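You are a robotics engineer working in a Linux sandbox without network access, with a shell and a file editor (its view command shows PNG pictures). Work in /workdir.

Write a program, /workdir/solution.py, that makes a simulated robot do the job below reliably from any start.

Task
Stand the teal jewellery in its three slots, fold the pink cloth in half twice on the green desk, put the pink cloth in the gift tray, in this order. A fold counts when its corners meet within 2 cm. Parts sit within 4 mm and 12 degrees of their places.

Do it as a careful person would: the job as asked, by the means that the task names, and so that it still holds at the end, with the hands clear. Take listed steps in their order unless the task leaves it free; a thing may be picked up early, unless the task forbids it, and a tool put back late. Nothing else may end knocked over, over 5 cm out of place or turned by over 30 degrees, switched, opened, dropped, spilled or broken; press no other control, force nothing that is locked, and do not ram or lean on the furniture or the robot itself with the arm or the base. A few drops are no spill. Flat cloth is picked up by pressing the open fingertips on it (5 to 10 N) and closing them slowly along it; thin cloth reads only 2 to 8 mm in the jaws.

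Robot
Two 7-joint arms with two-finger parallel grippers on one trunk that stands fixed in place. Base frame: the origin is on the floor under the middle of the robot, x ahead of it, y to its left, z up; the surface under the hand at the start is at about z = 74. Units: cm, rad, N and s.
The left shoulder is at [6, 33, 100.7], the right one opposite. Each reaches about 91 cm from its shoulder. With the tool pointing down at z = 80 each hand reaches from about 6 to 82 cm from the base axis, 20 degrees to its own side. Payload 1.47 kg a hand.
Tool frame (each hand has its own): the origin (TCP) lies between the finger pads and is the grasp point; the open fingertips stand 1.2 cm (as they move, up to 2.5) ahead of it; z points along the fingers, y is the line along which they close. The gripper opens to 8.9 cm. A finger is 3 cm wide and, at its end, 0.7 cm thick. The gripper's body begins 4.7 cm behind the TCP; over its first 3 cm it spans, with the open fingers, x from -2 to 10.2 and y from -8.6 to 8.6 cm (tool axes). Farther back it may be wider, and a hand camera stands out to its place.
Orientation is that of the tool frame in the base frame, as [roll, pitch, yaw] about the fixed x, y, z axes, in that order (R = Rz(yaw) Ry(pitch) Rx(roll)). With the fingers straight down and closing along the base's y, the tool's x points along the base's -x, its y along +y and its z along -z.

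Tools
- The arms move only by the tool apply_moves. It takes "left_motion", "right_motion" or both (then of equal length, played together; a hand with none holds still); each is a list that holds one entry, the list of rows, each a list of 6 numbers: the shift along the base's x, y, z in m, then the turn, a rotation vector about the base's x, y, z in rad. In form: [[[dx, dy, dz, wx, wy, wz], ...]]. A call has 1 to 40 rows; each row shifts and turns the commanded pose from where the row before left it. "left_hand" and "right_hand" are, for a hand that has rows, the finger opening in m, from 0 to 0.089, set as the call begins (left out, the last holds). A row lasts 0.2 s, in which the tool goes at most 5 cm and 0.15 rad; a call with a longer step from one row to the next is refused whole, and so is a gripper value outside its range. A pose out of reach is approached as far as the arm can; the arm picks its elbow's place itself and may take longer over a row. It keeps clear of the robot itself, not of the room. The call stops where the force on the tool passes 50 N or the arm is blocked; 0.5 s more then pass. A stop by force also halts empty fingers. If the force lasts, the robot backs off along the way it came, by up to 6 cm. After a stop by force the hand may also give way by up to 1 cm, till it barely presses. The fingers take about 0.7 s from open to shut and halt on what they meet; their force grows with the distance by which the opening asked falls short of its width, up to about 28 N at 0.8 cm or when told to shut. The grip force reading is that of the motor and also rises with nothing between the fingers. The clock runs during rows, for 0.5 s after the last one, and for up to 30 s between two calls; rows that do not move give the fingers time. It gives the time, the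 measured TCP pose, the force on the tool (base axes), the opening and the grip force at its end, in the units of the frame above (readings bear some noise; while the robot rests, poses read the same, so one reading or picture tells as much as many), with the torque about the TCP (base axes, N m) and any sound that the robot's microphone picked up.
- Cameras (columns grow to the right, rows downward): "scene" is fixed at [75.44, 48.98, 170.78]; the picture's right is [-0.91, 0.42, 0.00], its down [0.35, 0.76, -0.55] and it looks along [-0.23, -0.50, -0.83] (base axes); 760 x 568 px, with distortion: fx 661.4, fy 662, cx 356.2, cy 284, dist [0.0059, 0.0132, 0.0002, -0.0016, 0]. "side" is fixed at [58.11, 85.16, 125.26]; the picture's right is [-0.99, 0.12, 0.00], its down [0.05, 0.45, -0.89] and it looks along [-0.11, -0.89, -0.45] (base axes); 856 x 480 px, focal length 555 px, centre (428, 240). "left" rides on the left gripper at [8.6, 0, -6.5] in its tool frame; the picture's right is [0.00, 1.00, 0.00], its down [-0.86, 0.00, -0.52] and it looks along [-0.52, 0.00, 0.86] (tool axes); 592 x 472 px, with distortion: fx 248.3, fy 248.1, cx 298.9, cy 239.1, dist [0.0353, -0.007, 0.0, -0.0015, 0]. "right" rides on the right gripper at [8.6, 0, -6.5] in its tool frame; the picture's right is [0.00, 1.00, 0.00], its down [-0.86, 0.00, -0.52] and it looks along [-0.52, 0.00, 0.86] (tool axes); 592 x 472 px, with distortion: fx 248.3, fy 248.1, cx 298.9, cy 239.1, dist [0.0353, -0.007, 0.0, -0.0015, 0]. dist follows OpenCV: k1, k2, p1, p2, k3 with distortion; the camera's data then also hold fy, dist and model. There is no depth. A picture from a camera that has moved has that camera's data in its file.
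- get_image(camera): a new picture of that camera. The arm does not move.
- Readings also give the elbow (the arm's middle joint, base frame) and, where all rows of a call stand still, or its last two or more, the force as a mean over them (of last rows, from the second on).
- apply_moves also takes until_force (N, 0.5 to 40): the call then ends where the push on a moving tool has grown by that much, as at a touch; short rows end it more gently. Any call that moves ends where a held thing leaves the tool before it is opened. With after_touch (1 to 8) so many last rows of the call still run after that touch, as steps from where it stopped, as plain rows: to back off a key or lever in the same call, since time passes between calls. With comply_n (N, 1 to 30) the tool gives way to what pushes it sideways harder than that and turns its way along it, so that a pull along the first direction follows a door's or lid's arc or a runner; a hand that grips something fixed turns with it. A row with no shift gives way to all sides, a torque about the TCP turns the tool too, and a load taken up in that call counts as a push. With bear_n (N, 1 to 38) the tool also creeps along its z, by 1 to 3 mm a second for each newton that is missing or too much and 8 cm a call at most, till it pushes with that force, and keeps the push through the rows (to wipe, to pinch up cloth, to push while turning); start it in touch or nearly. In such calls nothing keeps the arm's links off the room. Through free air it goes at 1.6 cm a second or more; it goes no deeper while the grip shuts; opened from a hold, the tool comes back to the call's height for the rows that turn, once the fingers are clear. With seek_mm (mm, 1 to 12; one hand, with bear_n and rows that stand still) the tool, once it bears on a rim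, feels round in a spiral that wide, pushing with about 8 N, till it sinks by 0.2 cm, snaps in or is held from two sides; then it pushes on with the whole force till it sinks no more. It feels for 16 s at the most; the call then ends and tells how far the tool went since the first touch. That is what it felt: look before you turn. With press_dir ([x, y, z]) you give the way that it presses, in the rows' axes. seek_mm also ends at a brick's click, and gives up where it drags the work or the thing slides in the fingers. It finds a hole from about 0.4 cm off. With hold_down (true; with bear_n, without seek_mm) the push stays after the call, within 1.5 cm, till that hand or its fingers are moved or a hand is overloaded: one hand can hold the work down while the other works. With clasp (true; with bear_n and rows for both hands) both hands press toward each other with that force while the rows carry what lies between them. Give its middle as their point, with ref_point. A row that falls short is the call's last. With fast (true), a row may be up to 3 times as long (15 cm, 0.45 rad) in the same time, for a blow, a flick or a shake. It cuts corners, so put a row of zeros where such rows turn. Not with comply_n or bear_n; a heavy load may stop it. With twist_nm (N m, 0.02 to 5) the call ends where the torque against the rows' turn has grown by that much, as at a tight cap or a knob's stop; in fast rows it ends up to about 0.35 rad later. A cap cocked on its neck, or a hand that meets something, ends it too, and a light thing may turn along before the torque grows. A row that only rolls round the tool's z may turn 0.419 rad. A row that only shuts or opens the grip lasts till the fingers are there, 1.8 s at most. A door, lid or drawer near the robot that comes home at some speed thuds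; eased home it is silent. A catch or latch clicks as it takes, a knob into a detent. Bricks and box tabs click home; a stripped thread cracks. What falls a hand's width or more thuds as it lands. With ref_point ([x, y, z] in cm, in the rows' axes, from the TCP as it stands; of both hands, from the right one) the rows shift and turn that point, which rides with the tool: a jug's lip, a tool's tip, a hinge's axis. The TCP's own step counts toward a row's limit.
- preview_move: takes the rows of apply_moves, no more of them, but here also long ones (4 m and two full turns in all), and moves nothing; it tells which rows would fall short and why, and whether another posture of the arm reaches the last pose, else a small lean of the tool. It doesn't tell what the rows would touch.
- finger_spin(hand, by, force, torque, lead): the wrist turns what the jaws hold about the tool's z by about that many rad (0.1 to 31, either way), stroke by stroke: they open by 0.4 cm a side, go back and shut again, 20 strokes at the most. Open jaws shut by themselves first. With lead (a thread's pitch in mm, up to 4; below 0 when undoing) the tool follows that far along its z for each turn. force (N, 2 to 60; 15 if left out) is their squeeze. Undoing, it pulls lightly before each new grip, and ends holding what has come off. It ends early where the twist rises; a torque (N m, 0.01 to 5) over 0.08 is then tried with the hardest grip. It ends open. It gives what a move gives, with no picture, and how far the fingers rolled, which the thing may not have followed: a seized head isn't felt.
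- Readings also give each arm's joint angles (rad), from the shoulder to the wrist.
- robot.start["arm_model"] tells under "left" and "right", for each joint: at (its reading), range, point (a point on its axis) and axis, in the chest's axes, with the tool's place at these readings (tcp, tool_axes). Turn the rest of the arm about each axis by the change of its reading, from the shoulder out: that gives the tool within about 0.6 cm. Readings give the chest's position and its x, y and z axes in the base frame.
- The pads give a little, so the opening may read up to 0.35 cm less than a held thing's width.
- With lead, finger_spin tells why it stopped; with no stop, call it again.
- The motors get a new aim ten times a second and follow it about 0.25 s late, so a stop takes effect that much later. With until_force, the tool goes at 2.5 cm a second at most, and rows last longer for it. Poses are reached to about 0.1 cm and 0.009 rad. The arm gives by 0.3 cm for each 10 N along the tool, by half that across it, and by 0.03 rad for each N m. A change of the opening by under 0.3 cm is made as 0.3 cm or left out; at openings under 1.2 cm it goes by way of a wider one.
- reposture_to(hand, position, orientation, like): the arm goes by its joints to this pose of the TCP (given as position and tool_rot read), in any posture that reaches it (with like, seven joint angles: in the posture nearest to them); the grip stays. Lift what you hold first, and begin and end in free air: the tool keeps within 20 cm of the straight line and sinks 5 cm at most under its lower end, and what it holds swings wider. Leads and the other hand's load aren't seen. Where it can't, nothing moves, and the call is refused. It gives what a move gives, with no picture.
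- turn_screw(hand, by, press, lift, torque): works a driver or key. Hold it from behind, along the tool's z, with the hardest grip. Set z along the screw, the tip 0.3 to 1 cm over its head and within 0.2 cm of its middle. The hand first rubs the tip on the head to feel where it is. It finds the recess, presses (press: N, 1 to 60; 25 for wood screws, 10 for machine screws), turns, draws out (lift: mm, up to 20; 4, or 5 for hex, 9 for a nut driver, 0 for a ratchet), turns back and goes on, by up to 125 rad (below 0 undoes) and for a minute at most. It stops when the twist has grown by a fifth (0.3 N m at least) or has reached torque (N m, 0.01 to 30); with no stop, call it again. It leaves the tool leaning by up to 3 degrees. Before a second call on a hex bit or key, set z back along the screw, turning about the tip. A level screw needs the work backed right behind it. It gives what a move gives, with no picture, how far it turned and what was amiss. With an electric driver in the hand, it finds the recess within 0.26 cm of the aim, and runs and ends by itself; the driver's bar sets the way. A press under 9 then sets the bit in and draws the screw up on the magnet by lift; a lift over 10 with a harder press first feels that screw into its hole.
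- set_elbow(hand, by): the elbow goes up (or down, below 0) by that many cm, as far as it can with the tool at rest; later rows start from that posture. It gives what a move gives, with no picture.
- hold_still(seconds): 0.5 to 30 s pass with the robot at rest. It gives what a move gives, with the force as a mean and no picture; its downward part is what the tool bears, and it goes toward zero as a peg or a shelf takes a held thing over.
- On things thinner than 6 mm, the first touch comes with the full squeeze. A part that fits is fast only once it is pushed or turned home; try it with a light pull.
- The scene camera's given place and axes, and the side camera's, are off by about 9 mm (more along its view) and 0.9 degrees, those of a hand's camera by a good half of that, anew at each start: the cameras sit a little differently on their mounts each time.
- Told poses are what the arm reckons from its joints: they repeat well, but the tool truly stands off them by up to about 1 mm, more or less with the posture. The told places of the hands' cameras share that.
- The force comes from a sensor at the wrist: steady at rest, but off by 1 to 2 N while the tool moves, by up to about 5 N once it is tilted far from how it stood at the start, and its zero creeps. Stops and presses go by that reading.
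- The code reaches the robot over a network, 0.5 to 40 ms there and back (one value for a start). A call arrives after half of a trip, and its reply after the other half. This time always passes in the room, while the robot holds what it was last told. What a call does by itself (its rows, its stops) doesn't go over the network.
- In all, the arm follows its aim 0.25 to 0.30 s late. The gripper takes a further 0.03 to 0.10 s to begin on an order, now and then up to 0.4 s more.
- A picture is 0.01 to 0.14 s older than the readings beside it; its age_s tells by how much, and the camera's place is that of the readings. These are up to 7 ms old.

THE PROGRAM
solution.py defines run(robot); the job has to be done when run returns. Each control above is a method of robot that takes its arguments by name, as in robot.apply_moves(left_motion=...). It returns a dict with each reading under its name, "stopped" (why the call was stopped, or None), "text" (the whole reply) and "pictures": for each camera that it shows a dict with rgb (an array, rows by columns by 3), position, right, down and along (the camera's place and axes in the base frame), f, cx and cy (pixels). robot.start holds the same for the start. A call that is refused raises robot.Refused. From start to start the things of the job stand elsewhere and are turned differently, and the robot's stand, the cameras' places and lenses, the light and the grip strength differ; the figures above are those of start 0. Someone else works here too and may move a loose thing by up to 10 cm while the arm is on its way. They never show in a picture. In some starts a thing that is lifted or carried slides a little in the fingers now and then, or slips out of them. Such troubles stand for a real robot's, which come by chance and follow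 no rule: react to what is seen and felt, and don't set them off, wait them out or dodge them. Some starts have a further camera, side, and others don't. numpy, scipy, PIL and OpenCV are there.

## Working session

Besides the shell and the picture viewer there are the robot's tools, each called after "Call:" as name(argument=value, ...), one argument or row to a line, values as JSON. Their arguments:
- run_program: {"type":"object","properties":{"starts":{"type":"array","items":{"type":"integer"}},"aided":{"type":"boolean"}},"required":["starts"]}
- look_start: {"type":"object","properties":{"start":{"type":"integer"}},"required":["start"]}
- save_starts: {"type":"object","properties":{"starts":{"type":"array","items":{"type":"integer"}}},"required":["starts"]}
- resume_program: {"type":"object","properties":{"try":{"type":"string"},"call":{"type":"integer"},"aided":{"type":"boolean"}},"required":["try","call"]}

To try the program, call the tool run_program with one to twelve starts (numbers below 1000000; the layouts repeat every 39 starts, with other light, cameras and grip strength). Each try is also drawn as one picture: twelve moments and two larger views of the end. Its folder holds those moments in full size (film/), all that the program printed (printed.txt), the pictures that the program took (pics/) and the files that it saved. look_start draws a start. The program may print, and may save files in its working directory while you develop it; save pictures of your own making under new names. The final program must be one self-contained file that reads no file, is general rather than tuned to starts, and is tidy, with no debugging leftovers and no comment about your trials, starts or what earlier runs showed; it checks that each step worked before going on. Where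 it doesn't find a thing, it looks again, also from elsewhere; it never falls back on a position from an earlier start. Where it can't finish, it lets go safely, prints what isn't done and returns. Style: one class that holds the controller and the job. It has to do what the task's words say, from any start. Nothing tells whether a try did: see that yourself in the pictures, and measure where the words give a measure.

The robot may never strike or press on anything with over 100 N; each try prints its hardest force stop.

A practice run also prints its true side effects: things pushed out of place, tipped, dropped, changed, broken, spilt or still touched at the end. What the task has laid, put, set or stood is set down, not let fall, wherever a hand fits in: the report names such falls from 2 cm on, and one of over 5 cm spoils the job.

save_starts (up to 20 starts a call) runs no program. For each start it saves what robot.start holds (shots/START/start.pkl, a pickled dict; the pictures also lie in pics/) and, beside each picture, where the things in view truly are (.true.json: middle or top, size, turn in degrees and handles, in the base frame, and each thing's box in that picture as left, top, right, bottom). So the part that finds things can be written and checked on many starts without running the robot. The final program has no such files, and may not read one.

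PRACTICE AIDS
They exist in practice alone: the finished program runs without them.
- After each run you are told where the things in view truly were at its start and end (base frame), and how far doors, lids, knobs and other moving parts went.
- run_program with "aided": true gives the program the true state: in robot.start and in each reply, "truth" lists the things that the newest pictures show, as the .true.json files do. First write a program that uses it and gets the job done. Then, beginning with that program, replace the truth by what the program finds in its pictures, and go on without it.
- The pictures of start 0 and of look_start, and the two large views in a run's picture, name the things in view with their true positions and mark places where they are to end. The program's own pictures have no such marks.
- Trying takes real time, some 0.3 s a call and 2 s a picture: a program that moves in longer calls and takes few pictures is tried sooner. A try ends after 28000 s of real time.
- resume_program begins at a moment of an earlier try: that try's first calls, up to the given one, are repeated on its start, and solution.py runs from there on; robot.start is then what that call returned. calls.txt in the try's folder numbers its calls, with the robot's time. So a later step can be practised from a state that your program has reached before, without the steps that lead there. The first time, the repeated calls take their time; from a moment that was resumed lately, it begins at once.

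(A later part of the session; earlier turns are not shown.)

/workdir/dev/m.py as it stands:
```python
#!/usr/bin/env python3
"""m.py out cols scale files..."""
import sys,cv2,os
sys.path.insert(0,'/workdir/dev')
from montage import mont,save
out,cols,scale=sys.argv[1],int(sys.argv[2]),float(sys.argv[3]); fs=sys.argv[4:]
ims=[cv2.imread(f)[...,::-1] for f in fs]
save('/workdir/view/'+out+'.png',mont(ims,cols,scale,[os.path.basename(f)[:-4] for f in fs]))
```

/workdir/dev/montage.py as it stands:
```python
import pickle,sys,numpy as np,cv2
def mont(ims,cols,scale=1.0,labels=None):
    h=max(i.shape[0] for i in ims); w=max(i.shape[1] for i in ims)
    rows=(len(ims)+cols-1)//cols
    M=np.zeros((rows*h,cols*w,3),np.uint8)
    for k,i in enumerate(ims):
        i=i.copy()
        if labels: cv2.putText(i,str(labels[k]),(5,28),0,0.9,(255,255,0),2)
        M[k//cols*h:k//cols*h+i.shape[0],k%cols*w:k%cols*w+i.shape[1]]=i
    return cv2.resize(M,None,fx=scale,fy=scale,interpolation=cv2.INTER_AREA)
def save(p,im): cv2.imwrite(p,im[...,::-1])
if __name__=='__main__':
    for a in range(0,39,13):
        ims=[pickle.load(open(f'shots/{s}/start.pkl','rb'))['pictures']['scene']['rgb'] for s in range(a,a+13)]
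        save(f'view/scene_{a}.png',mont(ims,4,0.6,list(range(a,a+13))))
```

```bash
cd /workdir; grep -hE "touch|offset|relocated|real" runs/024_start{113,100,101,102,104}/log.txt | cut -c1-100 | grep -vE "^ *[0-9.]+ #[0-9]+ offset"; echo; grep -E "50|N " runs/024_start104/log.txt | grep stopped | grep -v "changed by" | cut -c1-250; echo; awk '$1>78 && $1<125' runs/024_start105/log.txt | cut -c1-220
```

```text
  42.9 #25 true offset pendant [ 0.   -0.05  2.4 ] 90
  47.9 #28 touch 0.0 [ 0.13  0.05 -0.09] [ 0.3 -0.4  0.7]
  66.7 #41 true offset ring [-0.05 -0.08  2.75] 90
  71.5 #44 touch 0.0 [ 0.04 -0.03 -0.04] [ 0.2 -0.1  0.5]
  90.6 #57 true offset bangle [ 0.   -0.04  4.18] 90
  96.2 #60 touch 0.0 [ 0.06  0.05 -0.07] [ 0.2 -0.5  0.4]
 124.5 #75 relocated rest [0.07 0.03 0.  ]
 148.8 #88 relocated rest [ 0.04  0.04 -0.01]
 153.1 #89 real 315.93
  41.9 #25 true offset pendant [-0.01 -0.02  2.4 ] 90
  47.1 #28 touch 0.0 [ 0.04 -0.01 -0.04] [-0.2 -0.1  0.8]
  62.9 #41 true offset ring [ 0.02 -0.03  2.57] 91
  67.4 #44 touch 0.0 [ 0.05  0.06 -0.03] [0.1 0.1 0.2]
  84.7 #57 true offset bangle [-0.09 -0.03  4.22] 90
  90.0 #60 touch 0.0 [-0.05 -0.1  -0.06] [0.  0.4 0.5]
 117.2 #75 relocated rest [-0.12 -0.07  0.01]
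 141.7 #88 relocated rest [-0.05  0.2   0.  ]
 145.6 #89 real 318.84
  42.3 #25 true offset pendant [ 0.01 -0.05  2.5 ] 90
  46.0 #28 touch 0.0 [-0.01  0.02  1.21] [ 0.1 -0.1  0. ]
  50.1 #31 touch 0.07 [-0.02  0.03  0.  ] [ 0.  -0.1  1.1]
  66.2 #44 true offset ring [-0.09 -0.03  2.49] 89
  70.0 #47 touch 0.0 [-0.02 -0.02  0.69] [-0.4  0.   0.1]
  73.5 #50 touch 0.07 [ 0.   -0.01 -0.  ] [ 0.  -0.3  0.7]
  90.9 #63 true offset bangle [-0.04 -0.05  4.34] 90
  95.9 #66 touch 0.0 [-0.09 -0.01 -0.01] [0.4 0.1 0.8]
 124.2 #81 relocated rest [0.08 0.08 0.  ]
 148.7 #94 relocated rest [0.01 0.14 0.  ]
 152.7 #95 real 327.97
  43.8 #25 true offset pendant [-0.07  0.06  2.39] 91
  49.2 #28 touch 0.0 [ 0.06  0.02 -0.04] [ 0.1 -0.1  0.3]
  68.5 #41 true offset ring [-0.14  0.08  2.42] 90
  73.0 #44 touch 0.0 [ 0.01 -0.01 -0.03] [ 0.  -0.3  0.3]
  93.0 #57 true offset bangle [0.04 0.06 4.21] 90
  96.8 #60 touch 0.0 [ 0.07 -0.01  1.57] [0.1 0.2 0.3]
 101.5 #63 touch 0.07 [ 0.    0.08 -0.02] [ 0.2 -0.6  0.3]
 128.2 #78 relocated rest [-0.04 -0.   -0.01]
 153.1 #91 relocated rest [-0.01 -0.08  0.01]
 156.6 #92 real 304.32
  43.8 #25 true offset pendant [-0.25  0.05  2.52] 90
  48.8 #28 touch 0.0 [ 0.03  0.03 -0.03] [-0.1 -0.2  0.6]
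  68.3 #41 true offset ring [-0.12  0.02  2.41] 89
  72.8 #44 touch 0.0 [ 0.09 -0.05 -0.04] [0.2 0.2 0.6]
  92.5 #57 true offset bangle [0.06 0.1  4.35] 90
  97.9 #60 touch 0.0 [ 0.01  0.05 -0.02] [ 0.1  0.  -0.1]
 126.1 #75 relocated rest [ 0.   -0.01  0.  ]
 157.3 #88 relocated rest [-0.05  0.14 -0.01]
 161.6 #89 real 301.33


     80.6 #48 apply r n18 [34.28 19.19 92.43] F [-0.1  0.4  0. ] w 4.37 0.1 q [ 0.83  0.47  0.31  1.55 -0.15  1.14 -0.7 ] 
  81.6 #50 pic 15 right
     82.7 #51 apply r n2 [34.   20.05 85.48] F [ 0.   0.  -0.4] w 4.37 0.1 q [ 0.87  0.56  0.26  1.62 -0.17  0.99 -0.69] 
     84.5 #52 apply r n6 [34.01 20.05 82.54] F [-0.2  0.1  0. ] w 4.37 0.0 q [ 0.87  0.6   0.26  1.64 -0.18  0.92 -0.67] 
     86.0 #53 apply r n3 [34.01 20.03 82.49] F [-0.1  0.3  0. ] w 2.0 21.3 q [ 0.87  0.6   0.26  1.65 -0.18  0.9  -0.67] 
     87.1 #54 apply r n3 [34.02 20.01 84.98] F [-0.1  0.  -0.3] w 1.96 21.3 q [ 0.87  0.56  0.27  1.64 -0.17  0.96 -0.68] 
     90.1 #55 apply r n18 [36.61 -7.75 91.  ] F [-0.2  0.2 -0.3] w 1.11 0.1 q [ 0.63 -0.17  0.06  2.4   0.02  0.9   0.32] stopped in row 14 (right hand): the held thing left the tool; the comm
  91.1 #57 pic 16 right
  91.1 #57 offset [-0.02 -0.    4.29] None
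     93.0 #58 apply r n6 [ 40.48 -17.46  85.04] F [-0.1  0.1  0.1] w 1.11 0.0 q [ 0.46 -0.12 -0.04  2.54 -0.01  0.72  0.57] 
     93.7 #59 apply r n1 [ 40.54 -17.5   84.83] F [-0.1  0.  -0.1] w 1.11 0.0 q [ 0.46 -0.11 -0.04  2.54 -0.01  0.71  0.57] 
     96.8 #60 apply r n13 [ 40.49 -17.54  82.34] F [-0.2  0.1 -0.1] w 1.11 0.0 q [ 0.46 -0.05 -0.04  2.57 -0.01  0.61  0.57] 
  96.8 #60 touch 0.0 [-0.02 -0.05 -0.57] [-0.2  0.1 -0.1]
     98.1 #61 apply r n3 [ 40.49 -17.54  82.34] F [-0.1  0.1  0. ] w 4.03 0.0 q [ 0.46 -0.05 -0.04  2.57 -0.01  0.61  0.57] 
     99.2 #62 apply r n3 [ 40.44 -17.55  88.32] F [-0.1  0.1 -0.2] w 4.03 0.0 q [ 0.45 -0.2  -0.03  2.51 -0.01  0.81  0.57] 
    100.7 #63 apply r n1 [ 40.46 -17.54  88.31] F [-0.1  0.1 -0.1] w 8.84 0.0 q [ 0.45 -0.19 -0.03  2.51 -0.01  0.81  0.57] 
    103.4 #64 apply r n11 [35.34 15.97 88.7 ] F [-0.2  0.4 -0.1] w 8.84 0.1 q [ 0.82  0.42  0.24  1.74 -0.11  0.99  2.37] 
 104.4 #66 pic 17 right
    105.9 #67 apply r n4 [35.62 15.06 79.7 ] F [-0.2  0.1 -0.1] w 8.84 0.2 q [ 0.83  0.54  0.21  1.83 -0.15  0.79  2.38] 
    107.8 #68 apply r n7 [35.51 14.98 76.72] F [-0.1  0.2  0.1] w 8.84 0.0 q [ 0.85  0.59  0.19  1.84 -0.16  0.72  2.4 ] 
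    109.3 #69 apply r n3 [35.52 14.98 76.75] F [-0.4  0.   1.1] w 5.99 24.9 q [ 0.85  0.59  0.19  1.84 -0.16  0.72  2.4 ] 
    116.1 #70 apply r n31 [ 60.9  -34.69  77.54] F [ 0.   0.2 -1. ] w 5.99 25.4 q [ 0.13  0.53 -0.17  1.92  0.14  0.7   1.67] 
    117.7 #71 apply r n5 [ 61.02 -34.57  76.75] F [-0.5  0.2  0.2] w 5.99 25.3 q [ 0.13  0.55 -0.17  1.91  0.14  0.69  1.67] stopped in row 5 (right hand): the force on the tool changed by as muc
    119.0 #72 apply r n3 [ 60.94 -34.69  76.76] F [-0.1  0.4 -0.2] w 8.88 0.1 q [ 0.13  0.55 -0.17  1.91  0.14  0.69  1.67] 
    120.3 #73 apply r n4 [ 60.94 -34.69  84.71] F [-0.3  0.3 -0.5] w 8.88 0.1 q [ 0.15  0.41 -0.2   1.88  0.1   0.87  1.69] 
    124.2 #74 apply r n17 [ 54.76 -34.34  97.15] F [ 0.1  0.1 -0.1] w 8.88 0.0 q [ 0.1  -0.12 -0.12  2.24 -0.03  0.76  0.02] 
 124.2 #75 pic 18 right
 124.2 #75 relocated rest [0.   0.08 0.  ]
```

```bash
cd /workdir; for s in 104 105; do echo == $s; grep -B1 -E "stopped" runs/024_start$s/log.txt | grep -vE "changed by" | cut -c1-260 | tail -n 14; done; tail -n 22 runs/024_start104/log.txt | cut -c1-200;  python3 dev/m.py a 3 1 runs/024_start130/p01[1-6]*.jpg
```

```text
== 104
     46.0 #27 apply r n1 [59.1  -9.67 81.19] F [-0.1  0.   0.1] w 0.67 27.6 q [ 0.45  0.55 -0.04  1.75  0.03  0.85  0.65] 
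--
     70.5 #43 apply r n1 [53.79 -8.26 80.45] F [-0.1 -0.2  0.1] w 1.0 22.7 q [ 0.47  0.44  0.01  1.95 -0.01  0.75  0.72] 
--
     94.8 #59 apply r n1 [46.42 -6.53 84.86] F [-0.1  0.1 -0.5] w 1.96 27.6 q [ 0.5   0.2   0.08  2.16 -0.03  0.78  0.85] 
--
    117.5 #70 apply r n31 [ 66.06 -25.47  77.63] F [-0.2  0.5 -1.3] w 5.99 27.2 q [ 0.27  0.69 -0.18  1.64  0.16  0.82  1.68] 
--
 132.2 #79 pic 19 right
    133.5 #80 apply r n5 [ 65.48 -25.02  88.65] F [-5.2 -0.2  2.7] w 8.88 0.1 q [ 0.3   0.5  -0.2   1.61  0.12  1.02  1.71] stopped in row 4 (right hand): the force on the tool passed its limit 
--
    147.2 #83 apply r n31 [38.24 21.65 77.59] F [ 0.   0.2 -1.5] w 5.99 28.4 q [ 1.02  0.78  0.03  1.47 -0.03  0.9   2.45] 
== 105
    131.3 #80 apply r n5 [ 60.65 -33.86  88.95] F [0.  0.4 0.1] w 8.88 0.1 q [ 0.16  0.32 -0.2   1.88  0.07  0.92  1.72] stopped in row 3 (right hand): the force on the tool passed its limit 
--
    140.1 #85 apply r n1 [35.67 14.93 98.04] F [-0.1  0.1 -0.1] w 8.88 0.2 q [ 0.68  0.33  0.41  1.61 -0.14  1.23  0.09] 
    145.4 #86 apply r n24 [ 60.46 -30.36  89.14] F [-3.  -0.1  1.2] w 8.88 0.5 q [ 0.21  0.32 -0.18  1.86  0.07  0.95  1.71] stopped in row 24 (right hand): the force on the tool passed its limit
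 146.4 #88 pic 21 right
    147.7 #89 apply r n5 [ 60.47 -32.14  88.94] F [-1.4  0.3  0.2] w 8.88 0.2 q [ 0.2   0.33 -0.2   1.86  0.08  0.96  1.74] stopped in row 4 (right hand): the force on the tool passed its limit 
--
    159.9 #96 apply r n1 [ 34.98 -26.16 104.49] F [-0.2  0.2  0.1] w 8.88 0.1 q [ 0.32 -1.02  0.01  2.72 -0.15  1.03  0.38] 
    163.9 #97 apply r n17 [ 60.46 -33.57  89.1 ] F [-1.  -0.2  0. ] w 8.88 0.1 q [ 0.01  0.31 -0.02  1.87  0.01  0.95  1.74] stopped in row 17 (right hand): the force on the tool passed its limit
 164.9 #99 pic 24 right
    166.1 #100 apply r n5 [ 60.5  -34.42  88.83] F [-1.4 -0.3  0.1] w 8.88 0.0 q [-0.    0.32 -0.03  1.86  0.02  0.95  1.75] stopped in row 4 (right hand): the force on the tool passed its limit 
--
 181.2 #108 pic 26 right
    182.4 #109 apply r n5 [ 60.7  -32.31  88.75] F [-0.3  0.1 -0.4] w 8.88 0.0 q [ 0.09  0.31 -0.08  1.89  0.01  0.9   1.78] stopped in row 4 (right hand): the force on the tool passed its limit 
    119.2 #71 apply r n5 [ 66.   -25.42  76.65] F [ 0.1  0.4 -0.6] w 5.99 27.7 q [ 0.27  0.71 -0.17  1.64  0.16  0.8   1.68] stopped in row 5 (right hand): the force on the tool changed by as muc
    120.8 #72 apply r n3 [ 65.96 -25.52  76.67] F [ 0.   0.2 -0.2] w 8.88 0.1 q [ 0.27  0.71 -0.18  1.65  0.16  0.8   1.68] 
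    122.1 #73 apply r n4 [ 65.97 -25.44  84.7 ] F [-0.1  0.1 -0.2] w 8.84 0.1 q [ 0.29  0.58 -0.2   1.61  0.13  0.96  1.7 ] 
    126.1 #74 apply r n17 [ 59.76 -26.35  97.11] F [ 0.1  0.2 -0.1] w 8.88 0.0 q [ 0.14  0.06 -0.02  2.04  0.    0.78  0.  ] 
 126.1 #75 pic 18 right
 126.1 #75 relocated rest [ 0.   -0.01  0.  ]
    127.4 #76 apply r n1 [ 59.77 -26.34  97.1 ] F [ 0.1  0.3 -0.1] w 8.88 0.0 q [ 0.14  0.06 -0.02  2.04  0.    0.78  0.  ] 
    131.2 #77 apply r n16 [ 65.55 -23.96  88.92] F [-10.1   3.5   4.3] w 8.84 0.1 q [ 0.32  0.5  -0.2   1.6   0.1   1.02  1.74] 
 132.2 #79 pic 19 right
    133.5 #80 apply r n5 [ 65.48 -25.02  88.65] F [-5.2 -0.2  2.7] w 8.88 0.1 q [ 0.3   0.5  -0.2   1.61  0.12  1.02  1.71] stopped in row 4 (right hand): the force on the tool passed its limit 
    138.8 #81 apply r n24 [ 65.97 -25.51  76.54] F [0.  0.1 0. ] w 8.88 0.1 q [ 0.27  0.72 -0.18  1.63  0.16  0.81  1.68] 
    140.4 #82 apply r n3 [ 65.98 -25.51  76.56] F [-0.3  0.1  0.1] w 5.99 27.7 q [ 0.27  0.72 -0.18  1.63  0.16  0.81  1.68] 
    147.2 #83 apply r n31 [38.24 21.65 77.59] F [ 0.   0.2 -1.5] w 5.99 28.4 q [ 1.02  0.78  0.03  1.47 -0.03  0.9   2.45] 
    149.0 #84 apply r n5 [38.36 21.63 76.55] F [-0.5 -0.5 -0.1] w 5.99 27.1 q [ 1.01  0.8   0.03  1.46 -0.02  0.88  2.46] stopped in row 5 (right hand): the force on the tool changed by as muc
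    151.0 #85 apply r n3 [38.36 21.63 76.55] F [-0.2  0.1 -0.3] w 8.88 0.0 q [ 1.01  0.8   0.03  1.46 -0.02  0.88  2.46] 
    152.3 #86 apply r n4 [38.31 21.58 84.62] F [ 0.   0.1 -0.2] w 8.88 0.1 q [ 1.02  0.68  0.03  1.43 -0.02  1.03  2.45] 
    157.3 #87 apply r n22 [38.29 21.53 97.97] F [-0.1  0.2 -0.2] w 8.88 0.1 q [ 0.76  0.63  0.43  1.18 -0.25  1.39  0.13] 
 157.3 #88 pic 20 right
 157.3 #88 relocated rest [-0.05  0.14 -0.01]
    161.6 #89 apply l n16 [ 34.03  39.96 103.98] F [0.  0.3 0.3] w 8.88 0.0 q [ 0.39 -0.75 -0.45  2.4  -0.3   1.46  0.09] 
    161.6 #89 apply r n16 [ 33.95 -37.96 103.99] F [ 0.   0.1 -0.2] w 8.88 0.0 q [ 0.04 -0.69 -0.16  2.42 -0.1   1.41 -0.06] 
 161.6 #89 real 301.33
```

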